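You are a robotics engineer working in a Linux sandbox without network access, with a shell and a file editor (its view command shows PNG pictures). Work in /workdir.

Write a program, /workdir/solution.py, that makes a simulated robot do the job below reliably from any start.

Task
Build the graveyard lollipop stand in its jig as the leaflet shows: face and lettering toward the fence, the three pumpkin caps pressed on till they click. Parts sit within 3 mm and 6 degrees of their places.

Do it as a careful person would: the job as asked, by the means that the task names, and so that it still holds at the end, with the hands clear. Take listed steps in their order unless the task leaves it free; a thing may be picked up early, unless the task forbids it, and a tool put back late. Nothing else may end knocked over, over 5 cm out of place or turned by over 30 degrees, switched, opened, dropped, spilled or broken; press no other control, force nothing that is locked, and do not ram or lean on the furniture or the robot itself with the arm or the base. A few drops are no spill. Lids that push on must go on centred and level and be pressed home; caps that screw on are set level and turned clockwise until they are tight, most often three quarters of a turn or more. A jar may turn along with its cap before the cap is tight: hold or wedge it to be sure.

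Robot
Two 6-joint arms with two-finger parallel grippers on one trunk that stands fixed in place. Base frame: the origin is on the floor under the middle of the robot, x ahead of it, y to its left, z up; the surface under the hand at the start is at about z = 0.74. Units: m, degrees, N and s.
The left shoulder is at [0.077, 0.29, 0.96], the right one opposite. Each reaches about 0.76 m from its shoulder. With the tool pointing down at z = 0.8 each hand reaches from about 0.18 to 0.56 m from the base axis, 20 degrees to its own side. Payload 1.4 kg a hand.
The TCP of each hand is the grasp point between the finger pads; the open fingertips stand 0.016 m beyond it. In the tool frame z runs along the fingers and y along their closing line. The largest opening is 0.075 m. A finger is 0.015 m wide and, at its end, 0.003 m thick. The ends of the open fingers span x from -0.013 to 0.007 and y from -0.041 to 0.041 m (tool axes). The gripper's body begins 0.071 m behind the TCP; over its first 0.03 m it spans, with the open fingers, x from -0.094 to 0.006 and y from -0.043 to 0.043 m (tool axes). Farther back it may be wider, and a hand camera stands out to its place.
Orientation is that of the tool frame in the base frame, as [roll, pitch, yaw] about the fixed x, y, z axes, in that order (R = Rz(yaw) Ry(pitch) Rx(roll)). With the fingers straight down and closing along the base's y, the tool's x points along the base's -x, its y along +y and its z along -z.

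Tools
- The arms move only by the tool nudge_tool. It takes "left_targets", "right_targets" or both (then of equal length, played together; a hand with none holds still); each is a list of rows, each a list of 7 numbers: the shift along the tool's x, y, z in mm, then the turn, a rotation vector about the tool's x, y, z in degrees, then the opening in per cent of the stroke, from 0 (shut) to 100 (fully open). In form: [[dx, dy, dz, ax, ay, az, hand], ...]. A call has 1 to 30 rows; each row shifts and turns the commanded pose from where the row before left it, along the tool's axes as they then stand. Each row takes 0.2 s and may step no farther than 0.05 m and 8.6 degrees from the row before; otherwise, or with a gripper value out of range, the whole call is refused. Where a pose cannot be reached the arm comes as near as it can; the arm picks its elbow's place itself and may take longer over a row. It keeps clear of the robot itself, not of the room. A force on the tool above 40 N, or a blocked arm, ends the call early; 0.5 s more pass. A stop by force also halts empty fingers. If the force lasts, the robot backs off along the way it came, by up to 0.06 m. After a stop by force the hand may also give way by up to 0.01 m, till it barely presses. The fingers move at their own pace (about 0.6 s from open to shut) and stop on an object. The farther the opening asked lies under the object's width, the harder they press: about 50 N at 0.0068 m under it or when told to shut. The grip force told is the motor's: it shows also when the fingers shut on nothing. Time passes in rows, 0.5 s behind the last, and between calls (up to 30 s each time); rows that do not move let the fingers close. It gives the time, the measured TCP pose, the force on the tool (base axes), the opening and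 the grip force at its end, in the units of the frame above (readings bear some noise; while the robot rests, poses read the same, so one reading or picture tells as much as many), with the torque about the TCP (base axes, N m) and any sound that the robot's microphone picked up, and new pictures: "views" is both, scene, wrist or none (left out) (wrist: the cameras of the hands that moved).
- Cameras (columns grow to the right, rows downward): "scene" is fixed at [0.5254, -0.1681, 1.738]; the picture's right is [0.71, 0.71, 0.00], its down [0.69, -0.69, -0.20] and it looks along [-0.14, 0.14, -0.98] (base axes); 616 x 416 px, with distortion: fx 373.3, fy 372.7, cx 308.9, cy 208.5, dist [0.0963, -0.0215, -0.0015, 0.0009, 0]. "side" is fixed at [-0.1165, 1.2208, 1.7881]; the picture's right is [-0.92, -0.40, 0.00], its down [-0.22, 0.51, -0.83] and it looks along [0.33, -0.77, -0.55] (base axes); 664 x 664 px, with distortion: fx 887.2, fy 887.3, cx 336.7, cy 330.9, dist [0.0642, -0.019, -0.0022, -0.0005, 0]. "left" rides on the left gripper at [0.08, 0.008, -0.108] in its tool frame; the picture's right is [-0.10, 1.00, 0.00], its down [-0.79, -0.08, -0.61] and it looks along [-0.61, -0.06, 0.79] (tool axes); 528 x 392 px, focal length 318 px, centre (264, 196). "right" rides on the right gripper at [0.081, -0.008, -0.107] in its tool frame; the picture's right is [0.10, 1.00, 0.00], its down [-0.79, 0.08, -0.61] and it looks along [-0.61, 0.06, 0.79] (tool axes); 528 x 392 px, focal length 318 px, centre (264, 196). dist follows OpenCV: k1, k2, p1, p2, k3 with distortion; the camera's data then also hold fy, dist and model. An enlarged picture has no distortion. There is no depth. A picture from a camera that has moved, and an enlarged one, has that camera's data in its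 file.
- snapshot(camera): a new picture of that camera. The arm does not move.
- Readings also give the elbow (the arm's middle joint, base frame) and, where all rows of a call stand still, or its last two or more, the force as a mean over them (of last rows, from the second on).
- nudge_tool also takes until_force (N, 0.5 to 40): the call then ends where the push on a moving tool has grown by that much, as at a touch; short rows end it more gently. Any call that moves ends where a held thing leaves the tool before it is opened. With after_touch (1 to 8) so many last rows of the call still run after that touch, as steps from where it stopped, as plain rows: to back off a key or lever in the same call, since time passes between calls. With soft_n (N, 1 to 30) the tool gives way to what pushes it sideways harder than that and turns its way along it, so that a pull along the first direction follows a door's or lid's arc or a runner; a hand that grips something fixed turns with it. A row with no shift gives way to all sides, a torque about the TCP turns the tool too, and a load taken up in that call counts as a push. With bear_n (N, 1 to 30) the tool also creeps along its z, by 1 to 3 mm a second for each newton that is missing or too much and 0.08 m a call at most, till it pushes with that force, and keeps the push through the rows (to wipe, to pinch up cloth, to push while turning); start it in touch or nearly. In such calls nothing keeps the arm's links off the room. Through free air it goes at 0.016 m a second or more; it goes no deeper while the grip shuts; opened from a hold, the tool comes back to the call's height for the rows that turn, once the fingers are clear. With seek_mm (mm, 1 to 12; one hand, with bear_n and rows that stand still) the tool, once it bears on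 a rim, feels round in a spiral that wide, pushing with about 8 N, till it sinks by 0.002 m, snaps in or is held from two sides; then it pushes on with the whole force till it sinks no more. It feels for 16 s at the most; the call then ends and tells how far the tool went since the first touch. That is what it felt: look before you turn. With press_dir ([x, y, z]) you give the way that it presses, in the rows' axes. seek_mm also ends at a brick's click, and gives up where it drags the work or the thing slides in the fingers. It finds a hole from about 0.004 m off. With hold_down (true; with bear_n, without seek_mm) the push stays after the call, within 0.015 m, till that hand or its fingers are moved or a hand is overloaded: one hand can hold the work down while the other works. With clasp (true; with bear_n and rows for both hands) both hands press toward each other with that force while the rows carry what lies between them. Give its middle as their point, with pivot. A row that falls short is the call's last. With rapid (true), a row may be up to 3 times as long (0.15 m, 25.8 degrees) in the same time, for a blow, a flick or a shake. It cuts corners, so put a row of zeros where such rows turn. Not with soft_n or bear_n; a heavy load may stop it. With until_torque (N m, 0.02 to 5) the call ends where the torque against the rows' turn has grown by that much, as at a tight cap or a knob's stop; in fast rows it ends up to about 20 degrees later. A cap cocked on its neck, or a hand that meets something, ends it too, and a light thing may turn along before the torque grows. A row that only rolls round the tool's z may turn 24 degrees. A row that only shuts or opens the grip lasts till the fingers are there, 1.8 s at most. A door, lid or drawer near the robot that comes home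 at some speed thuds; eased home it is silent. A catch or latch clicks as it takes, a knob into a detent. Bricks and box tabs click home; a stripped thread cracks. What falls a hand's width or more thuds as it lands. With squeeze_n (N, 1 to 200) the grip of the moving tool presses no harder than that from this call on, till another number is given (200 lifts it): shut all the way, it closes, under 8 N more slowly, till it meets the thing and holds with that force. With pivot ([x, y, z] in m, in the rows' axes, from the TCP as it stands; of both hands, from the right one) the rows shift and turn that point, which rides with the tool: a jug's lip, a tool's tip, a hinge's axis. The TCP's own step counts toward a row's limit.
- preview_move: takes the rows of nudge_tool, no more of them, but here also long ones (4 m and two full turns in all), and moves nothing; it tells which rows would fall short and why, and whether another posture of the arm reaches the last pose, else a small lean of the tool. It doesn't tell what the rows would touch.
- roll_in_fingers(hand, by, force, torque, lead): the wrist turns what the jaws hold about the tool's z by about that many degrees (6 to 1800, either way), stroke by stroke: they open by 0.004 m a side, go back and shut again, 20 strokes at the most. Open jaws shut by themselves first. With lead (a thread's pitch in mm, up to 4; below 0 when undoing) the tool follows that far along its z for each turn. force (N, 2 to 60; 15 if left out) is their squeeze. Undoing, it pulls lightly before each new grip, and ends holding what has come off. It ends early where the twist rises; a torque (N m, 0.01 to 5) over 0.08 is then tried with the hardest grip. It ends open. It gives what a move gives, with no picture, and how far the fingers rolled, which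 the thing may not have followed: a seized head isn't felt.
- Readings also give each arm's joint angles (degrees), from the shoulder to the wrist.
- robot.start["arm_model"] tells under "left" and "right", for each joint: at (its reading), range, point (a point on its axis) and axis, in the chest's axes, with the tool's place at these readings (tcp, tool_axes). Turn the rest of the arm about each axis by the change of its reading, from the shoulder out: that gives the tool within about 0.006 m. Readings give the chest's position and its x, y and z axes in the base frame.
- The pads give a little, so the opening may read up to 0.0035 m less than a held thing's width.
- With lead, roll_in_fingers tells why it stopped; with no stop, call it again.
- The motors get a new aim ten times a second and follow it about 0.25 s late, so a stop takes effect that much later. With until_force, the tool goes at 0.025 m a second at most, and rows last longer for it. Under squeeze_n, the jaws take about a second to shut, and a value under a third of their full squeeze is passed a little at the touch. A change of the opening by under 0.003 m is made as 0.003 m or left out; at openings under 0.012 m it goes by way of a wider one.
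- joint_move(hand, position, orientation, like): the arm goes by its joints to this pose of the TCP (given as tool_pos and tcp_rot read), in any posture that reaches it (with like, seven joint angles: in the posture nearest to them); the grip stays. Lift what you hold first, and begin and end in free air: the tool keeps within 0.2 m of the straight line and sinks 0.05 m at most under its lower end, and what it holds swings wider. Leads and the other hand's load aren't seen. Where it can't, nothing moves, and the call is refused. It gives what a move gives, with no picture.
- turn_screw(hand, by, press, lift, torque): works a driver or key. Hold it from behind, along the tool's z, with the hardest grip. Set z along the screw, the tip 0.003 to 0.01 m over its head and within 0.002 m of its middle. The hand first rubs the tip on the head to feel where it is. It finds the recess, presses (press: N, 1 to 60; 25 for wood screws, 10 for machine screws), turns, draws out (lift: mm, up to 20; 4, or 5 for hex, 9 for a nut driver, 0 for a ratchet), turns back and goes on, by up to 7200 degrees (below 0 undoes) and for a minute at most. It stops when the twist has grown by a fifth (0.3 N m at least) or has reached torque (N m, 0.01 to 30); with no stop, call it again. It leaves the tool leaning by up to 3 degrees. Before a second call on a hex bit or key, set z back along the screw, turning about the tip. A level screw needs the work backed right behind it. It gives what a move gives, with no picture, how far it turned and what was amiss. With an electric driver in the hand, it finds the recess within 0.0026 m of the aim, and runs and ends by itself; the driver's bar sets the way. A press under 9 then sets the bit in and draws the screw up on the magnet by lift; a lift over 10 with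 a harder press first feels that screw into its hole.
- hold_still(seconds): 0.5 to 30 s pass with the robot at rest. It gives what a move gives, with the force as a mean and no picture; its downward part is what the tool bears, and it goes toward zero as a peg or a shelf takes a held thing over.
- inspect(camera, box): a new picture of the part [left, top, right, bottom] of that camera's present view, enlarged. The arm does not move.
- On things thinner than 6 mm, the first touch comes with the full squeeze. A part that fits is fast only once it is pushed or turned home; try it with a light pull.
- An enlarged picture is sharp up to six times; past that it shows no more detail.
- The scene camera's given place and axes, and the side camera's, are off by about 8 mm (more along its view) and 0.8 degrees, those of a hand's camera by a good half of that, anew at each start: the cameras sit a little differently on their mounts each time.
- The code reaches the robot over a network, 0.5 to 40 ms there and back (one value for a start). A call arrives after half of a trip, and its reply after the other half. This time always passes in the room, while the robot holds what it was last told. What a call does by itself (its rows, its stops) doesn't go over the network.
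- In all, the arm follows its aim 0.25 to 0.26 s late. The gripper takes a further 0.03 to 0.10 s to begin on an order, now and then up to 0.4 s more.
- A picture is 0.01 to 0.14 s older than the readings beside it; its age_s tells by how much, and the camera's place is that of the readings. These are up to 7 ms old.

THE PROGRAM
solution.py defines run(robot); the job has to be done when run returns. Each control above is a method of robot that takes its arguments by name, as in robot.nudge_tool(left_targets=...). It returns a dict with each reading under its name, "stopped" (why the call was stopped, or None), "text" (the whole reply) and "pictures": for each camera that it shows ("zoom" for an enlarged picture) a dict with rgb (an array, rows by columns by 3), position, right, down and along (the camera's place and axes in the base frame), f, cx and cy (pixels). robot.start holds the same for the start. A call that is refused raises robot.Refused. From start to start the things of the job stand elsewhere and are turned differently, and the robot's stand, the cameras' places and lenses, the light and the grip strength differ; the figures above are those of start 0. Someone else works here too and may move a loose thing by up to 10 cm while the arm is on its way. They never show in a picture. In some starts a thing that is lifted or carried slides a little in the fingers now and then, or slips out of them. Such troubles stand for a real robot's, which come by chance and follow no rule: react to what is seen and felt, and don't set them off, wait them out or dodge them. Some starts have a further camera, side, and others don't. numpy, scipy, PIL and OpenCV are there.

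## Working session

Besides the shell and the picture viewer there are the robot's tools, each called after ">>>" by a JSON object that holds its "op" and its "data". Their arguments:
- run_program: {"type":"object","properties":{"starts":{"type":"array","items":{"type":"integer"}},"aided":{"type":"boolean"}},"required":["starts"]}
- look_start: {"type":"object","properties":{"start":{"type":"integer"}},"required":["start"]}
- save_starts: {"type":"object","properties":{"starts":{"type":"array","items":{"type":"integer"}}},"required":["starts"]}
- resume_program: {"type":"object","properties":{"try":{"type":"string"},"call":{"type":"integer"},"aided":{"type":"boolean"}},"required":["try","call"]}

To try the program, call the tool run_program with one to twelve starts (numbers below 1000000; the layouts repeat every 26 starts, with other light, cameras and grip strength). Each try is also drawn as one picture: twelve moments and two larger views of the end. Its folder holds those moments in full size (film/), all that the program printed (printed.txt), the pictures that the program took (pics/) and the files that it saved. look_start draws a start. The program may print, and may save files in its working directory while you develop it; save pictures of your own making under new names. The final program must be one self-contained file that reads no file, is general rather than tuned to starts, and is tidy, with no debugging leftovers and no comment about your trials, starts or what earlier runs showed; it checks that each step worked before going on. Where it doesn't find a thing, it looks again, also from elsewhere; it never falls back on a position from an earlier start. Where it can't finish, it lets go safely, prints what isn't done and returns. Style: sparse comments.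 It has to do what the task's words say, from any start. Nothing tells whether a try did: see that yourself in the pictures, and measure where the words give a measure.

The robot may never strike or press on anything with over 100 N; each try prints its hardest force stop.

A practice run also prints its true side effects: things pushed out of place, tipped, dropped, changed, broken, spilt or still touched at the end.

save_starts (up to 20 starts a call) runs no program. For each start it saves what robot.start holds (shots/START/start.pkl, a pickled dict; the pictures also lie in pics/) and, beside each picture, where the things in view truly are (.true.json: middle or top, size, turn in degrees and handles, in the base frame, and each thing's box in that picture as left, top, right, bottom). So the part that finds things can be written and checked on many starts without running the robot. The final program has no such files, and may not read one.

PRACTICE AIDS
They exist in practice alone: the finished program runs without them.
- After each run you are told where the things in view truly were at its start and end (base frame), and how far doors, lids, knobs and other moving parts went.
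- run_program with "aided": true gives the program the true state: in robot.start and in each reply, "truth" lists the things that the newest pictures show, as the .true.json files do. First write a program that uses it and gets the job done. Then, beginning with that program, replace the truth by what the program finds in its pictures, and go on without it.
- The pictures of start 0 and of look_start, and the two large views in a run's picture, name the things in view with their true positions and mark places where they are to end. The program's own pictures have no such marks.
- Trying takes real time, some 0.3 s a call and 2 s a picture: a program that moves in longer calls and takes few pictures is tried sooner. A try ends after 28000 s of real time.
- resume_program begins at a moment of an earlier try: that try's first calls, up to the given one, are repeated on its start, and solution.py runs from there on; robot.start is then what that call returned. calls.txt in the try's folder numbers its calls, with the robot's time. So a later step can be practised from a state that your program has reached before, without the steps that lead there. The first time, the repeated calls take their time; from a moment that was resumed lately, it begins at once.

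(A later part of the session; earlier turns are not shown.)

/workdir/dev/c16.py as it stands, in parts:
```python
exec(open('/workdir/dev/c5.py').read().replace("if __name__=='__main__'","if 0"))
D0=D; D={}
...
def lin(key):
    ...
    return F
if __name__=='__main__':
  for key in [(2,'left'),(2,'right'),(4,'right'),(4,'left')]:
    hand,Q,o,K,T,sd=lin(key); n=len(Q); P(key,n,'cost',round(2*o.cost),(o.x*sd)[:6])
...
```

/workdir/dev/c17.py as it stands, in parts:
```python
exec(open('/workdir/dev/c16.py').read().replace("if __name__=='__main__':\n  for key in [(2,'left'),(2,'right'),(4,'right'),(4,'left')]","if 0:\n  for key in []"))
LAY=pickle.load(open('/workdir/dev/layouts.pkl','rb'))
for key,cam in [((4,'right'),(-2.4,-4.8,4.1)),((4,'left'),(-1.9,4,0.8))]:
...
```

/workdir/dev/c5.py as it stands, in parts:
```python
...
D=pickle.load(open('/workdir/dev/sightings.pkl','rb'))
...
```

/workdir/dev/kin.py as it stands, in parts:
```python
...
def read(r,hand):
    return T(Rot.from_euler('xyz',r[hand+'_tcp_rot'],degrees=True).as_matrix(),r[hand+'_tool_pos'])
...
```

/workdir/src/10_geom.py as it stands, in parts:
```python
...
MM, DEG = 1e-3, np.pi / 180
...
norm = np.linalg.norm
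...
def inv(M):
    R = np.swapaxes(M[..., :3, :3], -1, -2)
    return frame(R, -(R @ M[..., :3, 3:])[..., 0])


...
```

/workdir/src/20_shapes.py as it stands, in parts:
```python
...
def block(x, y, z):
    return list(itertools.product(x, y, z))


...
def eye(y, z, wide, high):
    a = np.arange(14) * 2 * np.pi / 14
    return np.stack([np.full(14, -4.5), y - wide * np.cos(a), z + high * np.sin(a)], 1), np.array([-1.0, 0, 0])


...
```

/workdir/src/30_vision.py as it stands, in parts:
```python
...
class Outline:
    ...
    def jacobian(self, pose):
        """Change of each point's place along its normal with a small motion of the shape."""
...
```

View /tmp/s.png

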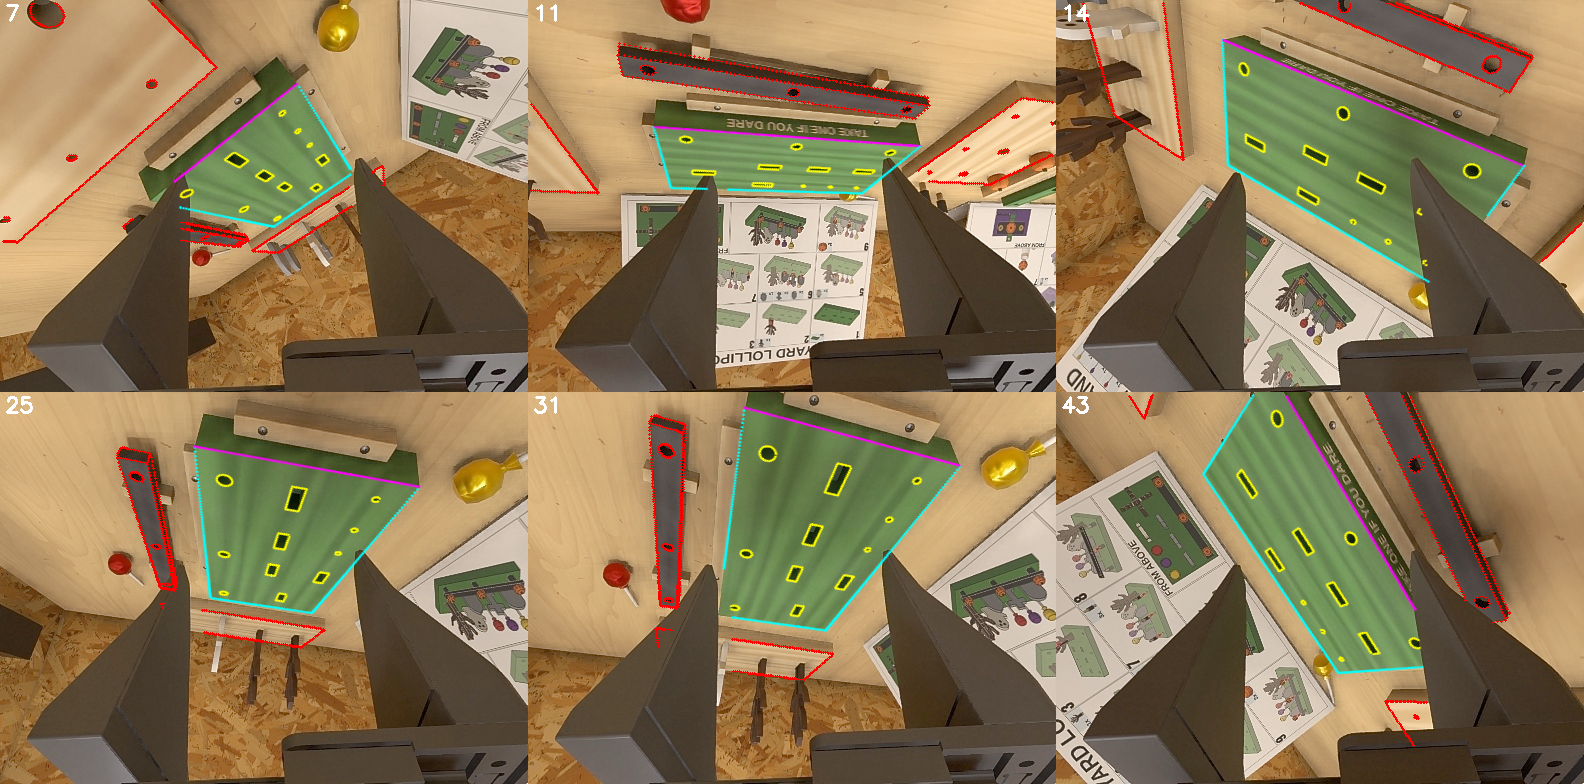

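```bash
cd /workdir && cat > dev/c19.py <<'EOF'
exec(open('/workdir/dev/c16.py').read().replace("if __name__=='__main__':\n  for key in [(2,'left'),(2,'right'),(4,'right'),(4,'left')]","if 0:\n  for key in []"))
for k in D: D[k]['S']=[s for s in D[k]['S'] if s[4]>0.8]
def ctx(key):
    hand,Q,o,K,T,sd=lin(key); n=len(Q); J=np.array([jacobian(hand,q) for q in Q]); Rt=np.zeros((n,6,6)); Rt[:,:3,:3]=Rt[:,3:,3:]=T[:,:3,:3].transpose(0,2,1)
    def test(name,Wt):
        """Wt: n,6,m world twists per unit param"""
        C=(K@Rt@Wt).reshape(6*n,-1); m=C.shape[1]
        A=np.block([[o.jac,np.vstack([C,np.zeros((24,m))])],[np.zeros((m,24)),np.eye(m)]]); b=np.r_[-o.fun,np.zeros(m)]
        x=np.linalg.lstsq(A,b,rcond=None)[0]; c=norm(A@x-b)**2
        return name,round(c),round(c+np.linalg.slogdet(A.T@A)[1]),((o.x+x[:24])*sd)[:6],x[24:]
    return hand,Q,J,T,test,n,o
if __name__=='__main__':
  for key in [(2,'left'),(2,'right'),(4,'right')]:
    hand,Q,J,T,test,n,o=ctx(key); P(key,n,round(2*o.cost)); p=T[:,:3,3]-T[:,:3,3].mean(0)
    aff=lambda rows,s:np.stack([np.eye(6)[r]*p[:,[k]]*s for r in rows for k in range(3)],2)
    P(*test('affine p',aff(range(3),0.1))); P(*test('affine r',aff(range(3,6),0.2))[:4]); P(*test('affine both',np.concatenate([aff(range(3),0.1),aff(range(3,6),0.2)],2))[:4])
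    Jp=J*np.r_[1,1,1,0,0,0][:,None]; base=np.concatenate([Jp*5*DEG,np.tile(np.diag([.02]*3+[5*DEG]*3),(n,1,1))],2)
    for wr in (1,0.3,0.1,0.03):
        for lam in (0.003,0.01,0.03,0.06,0.12):
            Wd=np.diag([1,1,1,wr,wr,wr]); Jw=Wd@J; G=J@Jw.transpose(0,2,1)@np.linalg.inv(Jw@Jw.transpose(0,2,1)+lam**2*np.eye(6))@Wd
            P(*test(f'dls {wr} {lam}',G@base)[:3],end=' | ')
        P()
EOF
python3 dev/c19.py
```

```text
(2, 'left') 30 1002
affine p 874 1062 [-0.7  0.3 -0.5  8.   0.2  1.7] [-0.3 -0.  -0.1  0.  -0.1 -0.   0.   0.  -0.4]
affine r 808 988 [-0.8  0.2 -1.   8.5  0.   1.5]
affine both 678 916 [-0.6  1.1  0.   8.1  0.   1.7]
dls 1 0.003 850 1024 | dls 1 0.01 710 885 | dls 1 0.03 382 563 | dls 1 0.06 322 507 | dls 1 0.12 379 568 | 
dls 0.3 0.003 850 1023 | dls 0.3 0.01 747 923 | dls 0.3 0.03 610 792 | dls 0.3 0.06 640 827 | dls 0.3 0.12 695 885 | 
dls 0.1 0.003 840 1015 | dls 0.1 0.01 810 991 | dls 0.1 0.03 815 1006 | dls 0.1 0.06 805 999 | dls 0.1 0.12 776 968 | 
dls 0.03 0.003 790 972 | dls 0.03 0.01 783 976 | dls 0.03 0.03 766 961 | dls 0.03 0.06 759 950 | dls 0.03 0.12 767 951 | 
(2, 'right') 18 262
affine p 130 303 [-0.4  0.3 -1.3  5.  -1.5 -2.9] [-0.4  0.   0.8  0.  -0.1  0.  -0.1  0.  -0. ]
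affine r 208 371 [-0.4  1.9 -1.6  4.6 -1.4 -3. ]
affine both 112 326 [-0.5  0.6 -1.3  4.8 -1.5 -3. ]
dls 1 0.003 250 408 | dls 1 0.01 184 344 | dls 1 0.03 83 247 | dls 1 0.06 80 247 | dls 1 0.12 105 274 | 
dls 0.3 0.003 250 408 | dls 0.3 0.01 226 385 | dls 0.3 0.03 196 360 | dls 0.3 0.06 194 362 | dls 0.3 0.12 197 367 | 
dls 0.1 0.003 245 404 | dls 0.1 0.01 227 391 | dls 0.1 0.03 222 393 | dls 0.1 0.06 224 398 | dls 0.1 0.12 221 393 | 
dls 0.03 0.003 211 375 | dls 0.03 0.01 211 385 | dls 0.03 0.03 220 396 | dls 0.03 0.06 222 394 | dls 0.03 0.12 221 387 | 
(4, 'right') 14 176
affine p 137 301 [-0.9 -0.1 -0.1  3.3  1.9 -2.4] [-0.1 -0.   0.4  0.1  0.1 -0.  -0.  -0.1  0.2]
affine r 143 298 [-0.6  0.4 -0.3  3.2  1.8 -1.9]
affine both 120 323 [-0.8  0.3 -0.3  3.3  1.8 -2.2]
dls 1 0.003 158 307 | dls 1 0.01 83 234 | dls 1 0.03 66 221 | dls 1 0.06 72 230 | dls 1 0.12 80 239 | 
dls 0.3 0.003 161 310 | dls 0.3 0.01 130 281 | dls 0.3 0.03 125 280 | dls 0.3 0.06 129 286 | dls 0.3 0.12 133 293 | 
dls 0.1 0.003 150 300 | dls 0.1 0.01 142 296 | dls 0.1 0.03 144 305 | dls 0.1 0.06 140 303 | dls 0.1 0.12 131 293 | 
dls 0.03 0.003 127 281 | dls 0.03 0.01 133 296 | dls 0.03 0.03 133 298 | dls 0.03 0.06 133 294 | dls 0.03 0.12 135 290 | 
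```

```bash
cd /workdir && ls && wc -l src/*.py && cat src/10_geom.py
```

```text
__pycache__
build.sh
dev
pics
runs
shots
solution.py
src
start0
   227 src/10_geom.py
   158 src/20_shapes.py
   314 src/30_vision.py
   107 src/40_room.py
   412 src/50_rig.py
    69 src/55_calibrate.py
    45 src/60_bench.py
   212 src/65_survey.py
   308 src/70_plan.py
   405 src/80_job.py
   308 src/90_run.py
  2565 total
"""Builds the graveyard lollipop stand.

The base in its jig serves to calibrate the arms and cameras. Each part is
found by fitting its shape to picture edges, picked with a planned grip (passed
between the hands where it has to be turned over), lined up over its place with
both hand cameras, and pushed home.
"""
import contextlib
import functools
import itertools

import cv2
import numpy as np
from scipy.sparse.csgraph import dijkstra
from scipy.spatial import ConvexHull, cKDTree
from scipy.spatial.transform import Rotation

MM, DEG = 1e-3, np.pi / 180
UP = np.array([0.0, 0.0, 1.0])
TABLE_Z = 0.740
BASE_Z = 0.768
RNG = np.random.default_rng(0)
norm = np.linalg.norm


class Trouble(Exception):
    """A step did not work out."""


MISHAPS = Trouble, ValueError, IndexError, cv2.error


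# ---------------------------------------------------------------- geometry

def frame(R=None, p=(0, 0, 0)):
    R = np.eye(3) if R is None else np.asarray(R)
    p = np.asarray(p, float)
    M = np.zeros(np.broadcast_shapes(R.shape[:-2], p.shape[:-1]) + (4, 4))
    M[..., :3, :3], M[..., :3, 3], M[..., 3, 3] = R, p, 1
    return M


def shift(x=0.0, y=0.0, z=0.0):
    return frame(None, np.stack(np.broadcast_arrays(x, y, z), -1))


def spin(axis, degrees):
    a = np.asarray(degrees, float) * DEG
    i, j = (axis + 1) % 3, (axis + 2) % 3
    M = np.zeros(a.shape + (4, 4))
    M[..., axis, axis] = M[..., 3, 3] = 1
    M[..., i, i] = M[..., j, j] = np.cos(a)
    M[..., j, i] = np.sin(a)
    M[..., i, j] = -np.sin(a)
    return M


def rx(degrees):
    return spin(0, degrees)


def ry(degrees):
    return spin(1, degrees)


def rz(degrees):
    return spin(2, degrees)


def inv(M):
    R = np.swapaxes(M[..., :3, :3], -1, -2)
    return frame(R, -(R @ M[..., :3, 3:])[..., 0])


def apply(M, X):
    X = np.asarray(X, float)
    if X.ndim == 1:
        return M[..., :3, :3] @ X + M[..., :3, 3]
    return X @ np.swapaxes(M[..., :3, :3], -1, -2) + M[..., None, :3, 3]


def unit(v):
    return v / np.maximum(norm(v, axis=-1, keepdims=True), 1e-12)


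def motion(x):
    """Rigid motion for a shift and a rotation vector."""
    return frame(Rotation.from_rotvec(x[..., 3:]).as_matrix(), x[..., :3])


def twist(M):
    return np.concatenate([M[..., :3, 3], Rotation.from_matrix(M[..., :3, :3]).as_rotvec()], -1)


def angle(u, v):
    return np.arccos(np.clip((unit(u) * unit(v)).sum(-1), -1, 1)) / DEG


def heading(M):
    return np.arctan2(M[1, 0], M[0, 0]) / DEG


def swing(u, v):
    """The smallest rotation that takes direction u to v."""
    return motion(np.r_[0, 0, 0, unit(np.cross(u, v)) * angle(u, v) * DEG])


def between(A, B, n):
    """n poses on the straight way from A to B, the last being B."""
    return A @ motion(np.arange(1, n + 1)[:, None] / n * twist(inv(A) @ B))


def adjoint(M):
    R = M[:3, :3]
    return np.block([[R, np.cross(M[:3, 3], R.T).T], [np.zeros((3, 3)), R]])


def grid(*axes):
    return [a.ravel() for a in np.meshgrid(*axes, indexing='ij')]


def box_points(low, high):
    return np.array(list(itertools.product(*zip(low, high))))


class Guess:
    """An uncertain pose: about @ motion(root @ z) @ inv(about) @ pose, z being unit noise."""

    def __init__(self, pose, mm=0.0, degrees=0.0, about=None):
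        self.pose = pose
        self.about = frame(None, pose[:3, 3]) if about is None else about
        self.root = np.diag(np.r_[np.broadcast_to(mm, 3) * MM, np.broadcast_to(degrees, 3) * DEG])

    def at(self, z):
        return self.about @ motion(z @ self.root.T) @ inv(self.about) @ self.pose

    def gain(self):
        return adjoint(self.about) @ self.root

    def narrowed(self, z, cov):
        new = Guess(self.at(z), about=self.about)
        new.root = self.root @ np.linalg.cholesky(cov + 1e-12 * np.eye(6))
        return new

    def spread(self, point):
        """Largest standard deviation of a point that rides on the pose."""
        A = self.gain()
        return norm(A[:3] + np.cross(A[3:].T, point).T, 2)


# -------------------------------------------------------------- kinematics

SIDE = {'left': -1, 'right': 1}
Q_LOW = np.array([-148.0, -88, 2, -88, 2, -118])
Q_HIGH = np.array([173.0, 118, 175, 88, 178, 118])
SHOULDER, UPPER, FORE, CRANK, WRIST, REACH, ASIDE = 0.02, 0.264, 0.245, 0.06, 0.074, 0.1665, 0.044
STRAIGHT = np.arctan2(CRANK, FORE) / DEG
LENS = {'left': shift(0.0797, 0.008, -0.1073) @ rz(95.7) @ rx(-37.86),
        'right': shift(0.0795, -0.0077, -0.1076) @ rz(84.5) @ rx(-37.86)}


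def mount(hand):
    return np.array([0.06, -0.3 * SIDE[hand], 0.96])


def links(hand, q, stand=np.eye(4)):
    """Frames of upper arm, forearm, wrist and tool."""
    s = SIDE[hand]
    q = np.moveaxis(np.asarray(q, float), -1, 0)
    upper = stand @ frame(None, mount(hand)) @ rz(s * q[0]) @ shift(SHOULDER) @ ry(q[1])
    fore = upper @ shift(z=UPPER) @ ry(q[2])
    wrist = fore @ shift(-CRANK, 0, FORE) @ ry(q[3])
    tool = wrist @ shift(z=WRIST) @ rx(s * (q[4] - 90)) @ rz(s * q[5]) @ shift(ASIDE, 0, REACH)
    return upper, fore, wrist, tool


def forward(hand, q, stand=np.eye(4)):
    return links(hand, q, stand)[3]


def inverse(hand, M):
    """Joint angles for tool poses; NaN where the arm is too short."""
    s = SIDE[hand]
    w = apply(M, [-ASIDE, 0, -REACH]) - mount(hand)
    turn = np.arctan2(w[..., 1], w[..., 0]) / DEG
    R = rz(-turn) @ M
    lean = np.arcsin(np.clip(-R[..., 1, 2], -1, 1)) / DEG
    pitch = np.arctan2(R[..., 0, 2], R[..., 2, 2]) / DEG % 360
    R = rx(-lean) @ ry(-pitch) @ R
    roll = np.arctan2(R[..., 1, 0], R[..., 0, 0]) / DEG
    u = np.hypot(w[..., 0], w[..., 1]) - SHOULDER - WRIST * np.sin(pitch * DEG)
    v = w[..., 2] - WRIST * np.cos(pitch * DEG)
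    fore = np.hypot(FORE, CRANK)
    k = (u * u + v * v - UPPER ** 2 - fore ** 2) / (2 * UPPER * fore)
    bend = np.arccos(np.where(np.abs(k) <= 1, k, np.nan))
    lift = (np.arctan2(u, v) - np.arctan2(fore * np.sin(bend), UPPER + fore * np.cos(bend))) / DEG
    elbow = bend / DEG + STRAIGHT
    return np.stack([s * turn, lift, elbow, pitch - lift - elbow, 90 + s * lean, s * roll], -1)


def wrist_radius(q):
    """How far the wrist stands before the first joint's axis."""
    leans = np.cumsum(q[..., 1:4], -1) - (0, STRAIGHT, 0)
    return SHOULDER + np.sin(leans * DEG) @ (UPPER, np.hypot(FORE, CRANK), WRIST)


def jacobian(hand, q):
    """Shift and turn of the tool, in base axes, per radian of each joint."""
    tool = forward(hand, q)
    moved = twist(inv(tool) @ forward(hand, q + 0.01 * np.eye(6))) / (0.01 * DEG)
    return np.c_[moved[:, :3] @ tool[:3, :3].T, moved[:, 3:] @ tool[:3, :3].T].T


def gravity(q):
    """Rough load on each joint, N m."""
    wrist = 1.5 * np.sin(q[..., 1:4].sum(-1) * DEG)
    elbow = wrist + 5.1 * np.sin((q[..., 1] + q[..., 2] - STRAIGHT) * DEG)
    shoulder = elbow + 8.5 * np.sin(q[..., 1] * DEG)
    zero = np.zeros_like(wrist)
    return np.stack([zero, shoulder, elbow, wrist, zero, zero], -1)


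def tool_pose(yaw, tilt, roll=0.0):
    """Fingers down, then leant by tilt toward the heading yaw."""
    return rz(yaw) @ ry(180 - np.asarray(tilt, float)) @ rz(roll)
```

```bash
cd /workdir && cat src/50_rig.py src/55_calibrate.py
```

```text
# ------------------------------------------------------------------- robot

# Unknowns of an arm: joint zeros, sag under load, shift and turn of its camera and of its mount.
ARM_SPREAD = np.r_[1.2, 1.2, 1.2, 1.5, 1.5, 3.0, 0, 0.04, 0.12, 0.2, 0, 0,
                   [4 * MM] * 3, [0.45 * DEG] * 3, [2.5 * MM] * 3, 0.5 * DEG, 0.5 * DEG, 0]
BASE_SPREAD = np.array([0.02, 0.02, 1.5])
PLAY = 0.07
LEVER = np.array([0.5, 0.5, 0.4, 0.25, 0.2, 0.1]) * DEG
FRICTION = np.array([0.2, 0.5, -0.7, 0.7, 0.5, 0.5])
STIFFNESS = np.array([80.0, 80, 80, 10, 10, 10]) * DEG
PARKED = np.array([0.0, -48, 124, 73, 90, 0])
RAISED = np.array([0.0, -30, 75, 25, 90, 0])


def true_joints(read, errors):
    return read + errors[..., :6] + errors[..., 6:12] * gravity(read)


def true_stand(hand, errors):
    at = frame(None, mount(hand))
    return at @ motion(errors[..., 18:]) @ inv(at)


def camera_pose(picture):
    axes = np.array([picture['right'], picture['down'], picture['along']]).T
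    return frame(Rotation.from_matrix(axes).as_matrix(), picture['position'])


class Arm:
    def __init__(self, hand):
        self.hand = hand
        self.errors, self.stand = np.zeros(len(ARM_SPREAD)), np.eye(4)
        self.balance = np.ones(3)
        self.opening = WIDE
        self.held = self.grip = self.span = self.aim = None
        self.stopped = False

    def note(self, reply):
        def value(name):
            return np.array(reply[f'{self.hand}_{name}'], float)

        self.reading = frame(Rotation.from_euler('xyz', value('tcp_rot'), degrees=True).as_matrix(), value('tool_pos'))
        self.read = inverse(self.hand, self.reading)
        if not self.read[2] > STRAIGHT + 4:
            self.read = np.delete(value('joint angles'), 2)
        self.width, self.force = float(value('grip_width')), value('ft_force')
        if self.held:
            self.held.pose = self.pose @ self.grip

    def forward(self, q):
        return forward(self.hand, q, self.stand)

    def inverse(self, pose):
        return inverse(self.hand, inv(self.stand) @ pose)

    @property
    def q(self):
        return true_joints(self.read, self.errors)

    @property
    def pose(self):
        return self.forward(self.q)

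    @property
    def commanded(self):
        q = true_joints(inverse(self.hand, self.aim), self.errors)
        return q if np.isfinite(q).all() else self.q

    @property
    def lens(self):
        return LENS[self.hand] @ motion(self.errors[12:18])

    def as_read(self, q):
        read = 2 * q - true_joints(q, self.errors)
        return read + q - true_joints(read, self.errors)

    def leeway(self, q):
        """Room to each joint's limits, in degrees; other limits of the posture are scaled to count alike."""
        read = self.as_read(q)
        room = np.minimum(read - Q_LOW, Q_HIGH - read)
        room[..., 0] = np.minimum(room[..., 0], (wrist_radius(read) - 0.05) / 0.004)
        elbow = np.array((read[..., 2] - STRAIGHT - 7) / 2.5)
        folded = (read[..., 2] > 118) & (room.min(-1) > -9)
        elbow[folded] = gap_to_own_arm(self.hand, read[folded]) / (0.8 * MM)
        room[..., 2] = np.minimum(room[..., 2], elbow)
        return np.nan_to_num(room, nan=-9)

    def strain(self, q):
        """Cost of postures: it grows toward the limits and is infinite past them."""
        room = self.leeway(q)
        return np.where(room.min(-1) > 0, np.exp(-np.abs(room) / 4).sum(-1), np.inf)

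    def lean(self, force, point):
        """How far the joints have to be sent beyond their place to push with the force at the point."""
        wrench = np.r_[force, np.cross(point - self.pose[:3, 3], force)]
        return wrench @ jacobian(self.hand, self.q) / STIFFNESS

    def spheres(self, q=None, opening=None):
        """Centres and radii of the spheres round the arm and what it holds."""
        q = self.q if q is None else q
        X, radii = arm_at(self, q, self.width if opening is None else opening), RADII
        if self.held:
            skin = SKINS[self.held.kind]
            X = np.concatenate([X, apply(self.forward(q) @ self.grip, skin)], -2)
            radii = np.r_[radii, np.full(len(skin), MM)]
        return X, radii

    def hold(self):
        return Grip(self, inv(self.grip), self.span)

    def blockers(self):
        half = shift(y=self.width / 2)
        return [(FINGER, self.pose @ half), (FINGER, self.pose @ np.diag([1, -1, 1, 1]) @ half), (PALM, self.pose)]


SKINS = {kind: shape.skin() for kind, shape in SHAPES.items()}


class Rig:
    """Both arms, their calibration against the base, and the things round them."""

    def __init__(self, robot):
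        self.robot = robot
        self.arms = [Arm(hand) for hand in SIDE]
        self.clicked = False
        self.note(robot.start)
        for arm in self.arms:
            arm.aim = arm.reading
        self.things = [fixture(np.eye(4), (-130, 160), (-445, 445), (790, 854)),
                       zone(np.eye(4), (-130, 164), (-449, 449), (786, 858)),
                       zone(np.eye(4), (-130, 10), (-50, 50), (850, 1800))]
        self.base = None
        self.sightings = []
        self.z = np.zeros(3 + 2 * len(ARM_SPREAD))
        self.root = np.eye(len(self.z))

    def note(self, reply):
        for arm in self.arms:
            arm.note(reply)
        self.clicked |= any(sound in str(reply.get('heard')) for sound in ('snap', 'click'))
        return reply

    def other(self, arm):
        return self.arms[arm is self.arms[0]]

    def loose(self, *but):
        """The things whose place is known and that no hand holds."""
        held = [arm.held for arm in self.arms]
        return [thing for thing in self.things if not thing.lost and thing not in (*but, *held)]

    # Calibration

    def unknowns(self, z, arm):
        n = len(ARM_SPREAD)
        x, y, turn = np.moveaxis(z[..., :3] * BASE_SPREAD, -1, 0)
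        first = 3 + n * self.arms.index(arm)
        return shift(x, y) @ self.first_base @ rz(turn), z[..., first:first + n] * ARM_SPREAD

    def camera_on_base(self, z, arm, read):
        base, errors = self.unknowns(z, arm)
        tool = forward(arm.hand, true_joints(read, errors), true_stand(arm.hand, errors))
        return inv(base) @ tool @ LENS[arm.hand] @ motion(errors[..., 12:18])

    def sensitivity(self, arm, read):
        """Change of the camera's pose, in its own axes, with the unknowns and with the joints' play."""
        back = inv(self.camera_on_base(self.z, arm, read))
        by_z = twist(back @ self.camera_on_base(self.z + 0.01 * np.eye(len(self.z)), arm, read)).T / 0.01
        return by_z, twist(back @ self.camera_on_base(self.z, arm, read + PLAY * np.eye(6))).T

    def eye(self, arm):
        by_z, by_play = self.sensitivity(arm, arm.read)
        A = np.c_[1.5 * by_z @ self.root, 1.5 * by_play, np.diag([0.5 * MM] * 3 + [0.1 * DEG] * 3)]
        pose = arm.pose @ arm.lens
        guess = Guess(pose, about=pose)
        guess.root = np.linalg.cholesky(A @ A.T)
        return Eye(guess, arm.balance, self.hands())

    def learn(self, arm, eye):
        """Refits the unknowns with one more sighting of the base."""
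        A = np.c_[adjoint(inv(eye.pose)) @ eye.guess.gain(), self.sensitivity(arm, arm.read)[1]]
        whiten = np.linalg.inv(np.linalg.cholesky(A @ A.T + np.diag([0.2 * MM] * 3 + [0.03 * DEG] * 3) ** 2))
        self.sightings.append((arm, arm.read, inv(eye.pose) @ self.base.pose, whiten))
        self.adjust()

    def adjust(self):
        for _ in range(3):
            H, g = np.eye(len(self.z)), -self.z
            for seer, read, back, whiten in self.sightings:
                off = whiten @ twist(back @ self.camera_on_base(self.z, seer, read))
                J = whiten @ self.sensitivity(seer, read)[0]
                weight = 1 / np.sqrt(1 + (off @ off / 20) ** 2)
                H, g = H + weight * J.T @ J, g - weight * J.T @ off
            self.z = self.z + np.linalg.solve(H, g)
        self.root = np.linalg.cholesky(np.linalg.inv(H))
        for arm in self.arms:
            self.base.pose, arm.errors = self.unknowns(self.z, arm)
            arm.stand = true_stand(arm.hand, arm.errors)

    # Pictures

    def hands(self):
        return [blocker for arm in self.arms for blocker in arm.blockers()]

    def blockers(self, *but):
        return [(thing.shape, thing.pose) for thing in self.things
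                if thing not in but and thing.kind != 'zone' and not thing.lost]

    def wait(self):
        self.note(self.robot.hold_still(seconds=0.5))

    def look(self, arm):
        self.wait()
        return View(self.robot.snapshot(camera=arm.hand)['pictures'][arm.hand], self.eye(arm))

    def enlarge(self, camera, view, X, most=4.0):
        """An enlarged picture of the part of a view that shows the points X, or None."""
        uv = view.project(X)
        if not view.shows(uv, 0).any():
            return None
        uv = np.clip(uv, 0, view.size)
        size = view.size * max(((uv.max(0) - uv.min(0) + 16) / view.size).max(), 1 / most)
        if size[0] > 0.8 * view.size[0]:
            return None
        corner = np.clip((uv.max(0) + uv.min(0) - size) / 2, 0, view.size - size)
        box = [int(v) for v in (*corner, *(corner + size))]
        return View(self.robot.inspect(camera=camera, box=box)['pictures']['zoom'], view.eye)

    # Motion

    def clearance(self, arm, q, opening=None, things=None, apart=0.012):
        X, radii = arm.spheres(q, opening)
        return np.minimum(gap_to_room(X, radii, self.loose() if things is None else things),
                          gap_to_spheres(X, radii, *self.other(arm).spheres()) - apart)

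    def send(self, arm, aims, **options):
        """Plays commanded poses."""
        steps = twist(inv(np.concatenate([arm.aim[None], aims[:-1]])) @ aims) / np.repeat([MM, DEG], 3)
        rows = []
        for step in steps:
            count = int(max(norm(step[:3]) / 48, norm(step[3:]) / 8.4)) + 1
            parts = motion(np.arange(count + 1)[:, None] / count * step * np.repeat([MM, DEG], 3))
            rows += list(twist(inv(parts[:-1]) @ parts[1:]) / np.repeat([MM, DEG], 3))
        rows = np.c_[rows, np.full(len(rows), 100 * arm.opening / WIDE)]
        for i in range(0, len(rows), 30):
            try:
                reply = self.note(self.robot.nudge_tool(**{arm.hand + '_targets': rows[i:i + 30].tolist()}, **options))
            except self.robot.Refused as refusal:
                raise Trouble(f'a move was refused: {refusal}') from None
            arm.aim = arm.aim @ functools.reduce(np.matmul, motion(rows[i:i + 30, :6] * np.repeat([MM, DEG], 3)))
            if reply['stopped']:
                arm.aim, arm.stopped = arm.reading, True
                raise Trouble(f"the {arm.hand} arm was stopped: {reply['stopped']}")

    def follow(self, arm, path, tremble=0.0, fade=1.8):
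        """Follows joint angles. A tremble, which dies away at the end, keeps the joints' friction from biasing them."""
        tail = np.r_[np.arange(fade, 0.1, -0.2), 0, 0]
        sway = np.r_[np.full(len(path), tremble), tail] * (-1) ** np.arange(len(path) + len(tail))
        path = np.vstack([path] + [path[-1]] * len(tail)) + sway[:, None] * FRICTION
        self.send(arm, forward(arm.hand, arm.as_read(path)))

    def straight(self, arm, pose, step):
        """Joint angles along the straight way from the commanded pose."""
        start = arm.forward(arm.commanded)
        way = twist(inv(start) @ pose)
        count = int(max(norm(way[:3]) / step, norm(way[3:]) / DEG / 4)) + 1
        path = arm.inverse(between(start, pose, count))
        if np.isnan(path).any():
            raise Trouble('out of reach')
        return path

    def line(self, arm, pose, step=0.008, tremble=1.0, fade=1.2):
        self.follow(arm, self.straight(arm, pose, step), tremble, fade)

    def miss(self, arm, pose):
        off = twist(inv(arm.pose) @ pose)
        return norm(off[:3]) + 0.05 * norm(off[3:])

    def settle(self, arm, pose, within=1.0 * MM, tries=3, fade=1.8):
        """Moves to a pose in free air, making up for where the arm comes to rest."""
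        for _ in range(tries):
            if self.miss(arm, pose) < within:
                break
            self.line(arm, pose, fade=fade)
            arm.aim = arm.reading

    def set_opening(self, arm, opening, **options):
        opening = float(np.clip(opening, 0, WIDE))
        if opening != arm.opening:
            arm.opening = opening
            self.send(arm, np.array([arm.aim] * 3), **options)

    def waypoints(self, arm, ends):
        """Postures that may serve on the way between two others."""
        tools = arm.forward(ends)
        aside = np.repeat(tools, 12, 0)
        aside[:, :3, 3] += RNG.uniform((-0.03, -0.06, 0.01), (0.08, 0.06, 0.1), (24, 3))
        offsets = [shift(z=h) @ tools for h in (0.03, 0.07, 0.13)] + [tools @ shift(z=-d) for d in (0.04, 0.09)]
        blend = RNG.uniform(0, 1, (36, 1))
        high = blend * ends[0] + (1 - blend) * ends[1] + RNG.normal((0, -20, 0, 0, 0, 0), (15, 15, 18, 15, 15, 30), (36, 6))
        raised = [ends - (0, a, b, 0, 0, 0) for a, b in ((8, 0), (18, 0), (25, -15), (40, -25), (0, 15), (10, 25))]
        nodes = np.vstack([arm.inverse(np.concatenate([aside, *offsets])), *raised, high, PARKED, RAISED])
        return nodes[np.isfinite(arm.strain(nodes))]

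    def way_out(self, arm, q, opening):
        """Small steps that back the hand out of a cramped posture."""
        way, leeway = [q], min(arm.leeway(q).min(), 0)
        while len(way) < 16 and self.clearance(arm, way[-1][None], opening)[0] < 0.015:
            steps = way[-1] + unit(RNG.standard_normal((150, 6))) * 0.007 / LEVER
            steps = steps[arm.leeway(steps).min(1) >= leeway]
            if not len(steps):
                break
            tool = arm.forward(way[-1])
            moved = arm.forward(steps)[:, :3, 3] - tool[:3, 3]
            way.append(steps[np.argmax(self.clearance(arm, steps, opening) + 0.15 * moved @ (UP - tool[:3, 2]))])
        return np.array(way)

    def route(self, arm, goal):
        """Joint waypoints of a free way to the goal, or None."""
        opening = arm.width if arm.held else max(arm.width, arm.opening)
        way = self.connect(arm, np.array([arm.q, goal]), opening, 1.5 * MM)
        for slack in (1.5, 3, 5):
            if way is None:
                first, last = (self.way_out(arm, q, opening) for q in (arm.q, goal))
                way = self.connect(arm, np.array([first[-1], last[-1]]), opening, slack * MM)
                way = way if way is None else np.vstack([first[:-1], way, last[-2::-1]])
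        return way

    def connect(self, arm, ends, opening, slack):
        nodes = self.waypoints(arm, ends)
        nodes = np.vstack([ends, nodes[self.clearance(arm, nodes, opening) > 0.004]])
        at_ends, leeway = self.clearance(arm, ends, opening), min(arm.leeway(ends).min(), 0) - 1
        length = norm((nodes[:, None] - nodes) * LEVER, axis=2) + 0.03
        free = set()

        def blocked(i, j):
            q = np.linspace(nodes[i], nodes[j], int(length[i, j] / 0.008))
            need = (at_ends + 0.15 * norm((q[:, None] - ends) * LEVER, axis=2)).min(1)
            return (arm.leeway(q).min() < leeway
                    or (self.clearance(arm, q, opening) < np.minimum(need, 0.015) - slack).any())

        for _ in range(200):
            before = dijkstra(length, indices=0, return_predecessors=True)[1]
            if before[1] < 0:
                break
            way = [1]
            while way[0]:
                way.insert(0, before[way[0]])
            for i, j in zip(way, way[1:]):
                if (i, j) not in free and blocked(i, j):
                    length[i, j] = length[j, i] = np.inf
                    break
                free.add((i, j))
            else:
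                return nodes[way]
        return None

    def draw_out(self, arm):
        """Lifts the held part straight out of whatever it sits in."""
        lifts = shift(z=np.arange(0, 0.16, 0.005))
        lifts = lifts[np.isfinite(arm.inverse(lifts @ arm.pose)).all(1).cumprod() > 0]
        skins = apply(lifts @ arm.held.pose, SKINS[arm.held.kind])
        gaps = np.minimum(gap_to_things(skins, np.zeros(skins.shape[1]), self.loose()), 4 * MM)
        if len(gaps) and gaps[0] < 1 * MM:
            self.line(arm, lifts[gaps.argmax()] @ arm.pose, 0.004)

    def move(self, arm, goal):
        """Takes the arm to joint angles by a free way, parking the other arm if it is in the way."""
        if not np.isfinite(goal).all():
            raise Trouble('out of reach')
        if arm.held:
            self.draw_out(arm)
        other = self.other(arm)
        crowded = gap_to_spheres(*arm.spheres(goal[None]), *other.spheres())[0] < 0.012
        way = None if crowded else self.route(arm, goal)
        if way is None and norm((other.q - PARKED) * LEVER) > 0.02:
            self.travel(other, self.route(other, PARKED))
            way = self.route(arm, goal)
        self.travel(arm, way)

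    def travel(self, arm, way):
        if way is None:
            raise Trouble('no free way for the arm')
        path = []
        for a, b in zip(way, way[1:]):
            tools = arm.forward(np.linspace(a, b, 21))
            steps = twist(inv(tools[:-1]) @ tools[1:])
            count = int(20 * max(norm(steps[:, :3], axis=1).max() / 0.03, norm(steps[:, 3:], axis=1).max() / DEG / 7)) + 2
            share = np.linspace(0, 1, count + 1)[1:, None]
            path += [a + (b - a) * share, b[None]]
        path = np.vstack([way[0], *path])
        self.follow(arm, path[1:])
        arm.aim = arm.reading
        if self.miss(arm, arm.forward(way[-1])) > 0.025:
            self.follow(arm, path[norm((path - arm.q) * LEVER, axis=1).argmin()::-1])
            arm.aim = arm.reading
            raise Trouble('the arm fell short')

    def park(self, arm):
        if norm((arm.q - PARKED) * LEVER) > 0.02:
            self.move(arm, PARKED)

    def vantages(self, arm, point, distances, count=600, tilts=(-15, 60), lift=0.25):
        """Random postures from which the hand's camera has the point in view, clear of the fingers."""
        toward = point - mount(arm.hand)
        yaw = np.arctan2(toward[1], toward[0]) / DEG + RNG.uniform(-90, 90, count)
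        tools = tool_pose(yaw, RNG.uniform(*tilts, count), RNG.uniform(-110, 110, count) * RNG.uniform(0, 1, count) ** 0.5)
        spot = unit(np.array([0, -lift, 1])) * RNG.uniform(*distances, (count, 1))
        tools[:, :3, 3] = point - (tools @ arm.lens @ frame(None, spot))[:, :3, 3]
        q = arm.inverse(tools)
        return q[arm.strain(q) < 0.6]


# ------------------------------------------------------------- calibration

def straightened(picture):
    K = np.array([[picture['f'], 0, picture['cx'] - 0.5], [0, picture.get('fy', picture['f']), picture['cy'] - 0.5], [0, 0, 1]])
    square = K.copy()
    square[1, 1] = picture['f']
    return dict(picture, rgb=cv2.undistort(picture['rgb'], K, np.array(picture.get('dist', np.zeros(5))), None, square))


def greenish(rgb):
    logs = np.log(cv2.GaussianBlur(rgb, (0, 0), 1.0) + 8.0)
    return (logs[..., 1] - logs[..., 0] > 0.03) & (logs[..., 1] - logs[..., 2] > 0.2)


def find_base(picture):
    """The base's pose in a scene picture and that camera's colour balance, or None."""
    pose = camera_pose(picture)
    count, labels, stats, _ = cv2.connectedComponentsWithStats(greenish(picture['rgb']).astype(np.uint8))
    best = None
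    for k in 1 + np.argsort(-stats[1:, cv2.CC_STAT_AREA])[:6]:
        balance = BASE_RGB / np.median(picture['rgb'][labels == k], 0)
        view = View(picture, Eye(Guess(pose), balance))
        X = view.ground(np.argwhere(labels == k)[:, ::-1] + 0.5, BASE_Z)
        middle, sides, turn = cv2.minAreaRect(X[:, :2].astype(np.float32))
        if not (0.09 < min(sides) < 0.2 and 0.15 < max(sides) < 0.32):
            continue
        turn = (turn + 90 * (sides[0] > sides[1]) + 90) % 180 - 90
        fit = Fit(SHAPES['base'], Guess(shift(*middle, BASE_Z) @ rz(turn), (15, 15, 10), (0.5, 0.5, 4)), [view])
        if fit.support > (best[0] if best else 0.55):
            best = fit.support, shift(*fit.pose[:2, 3], BASE_Z) @ rz(heading(fit.pose)), balance
    return best and best[1:]


def next_vantage(rig, arm, first):
    """The view of the base that tells most about the unknowns."""
    q = rig.vantages(arm, rig.base.pose[:3, 3], (0.3, 0.38) if first else (0.2, 0.34), 3000, (-20, 50), 0.1)
    local = apply(inv(arm.forward(q) @ arm.lens), apply(rig.base.pose, SKINS['base']))
    framed = (np.abs(local[..., :2] / local[..., 2:]) < (0.75, 0.55)).all(-1).mean(1)
    q = q[framed > (0.9 if first else 0.75)][:300]
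    q = q[rig.clearance(arm, q) > 0.015][:40]
    noise = np.array([1 * MM] * 3 + [0.2 * DEG] * 3)[:, None]
    gains = []
    for each in q:
        A = rig.sensitivity(arm, arm.as_read(each))[0] @ rig.root / noise
        gains.append(np.linalg.slogdet(np.eye(6) + A @ A.T)[1] - 1.0 * norm((each - arm.q) * LEVER))
    if not gains:
        raise Trouble('no view of the base')
    return q[np.argmax(gains)]


def calibrate(rig, arm, wanted=12):
    seen = 0
    for _ in range(2 * wanted):
        rig.move(arm, next_vantage(rig, arm, seen < 2))
        view = rig.look(arm)
        green = greenish(view.raw)
        if seen < 3 and green.mean() > 0.05:
            arm.balance = BASE_RGB / np.median(view.raw[green], 0)
        root = view.eye.guess.root
        view.eye.guess.root = np.linalg.cholesky(root @ root.T + np.diag([4 * MM] * 3 + [1 * DEG] * 3) ** 2)
        view = View(view.picture, Eye(view.eye.guess, arm.balance, rig.hands()))
        if sight(view.eye, rig.base.shape, rig.base.pose, [view], least=0.7):
            rig.learn(arm, view.eye)
            seen += 1
            if seen == wanted:
                return
    raise Trouble(f'the {arm.hand} camera does not make out the base')
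```

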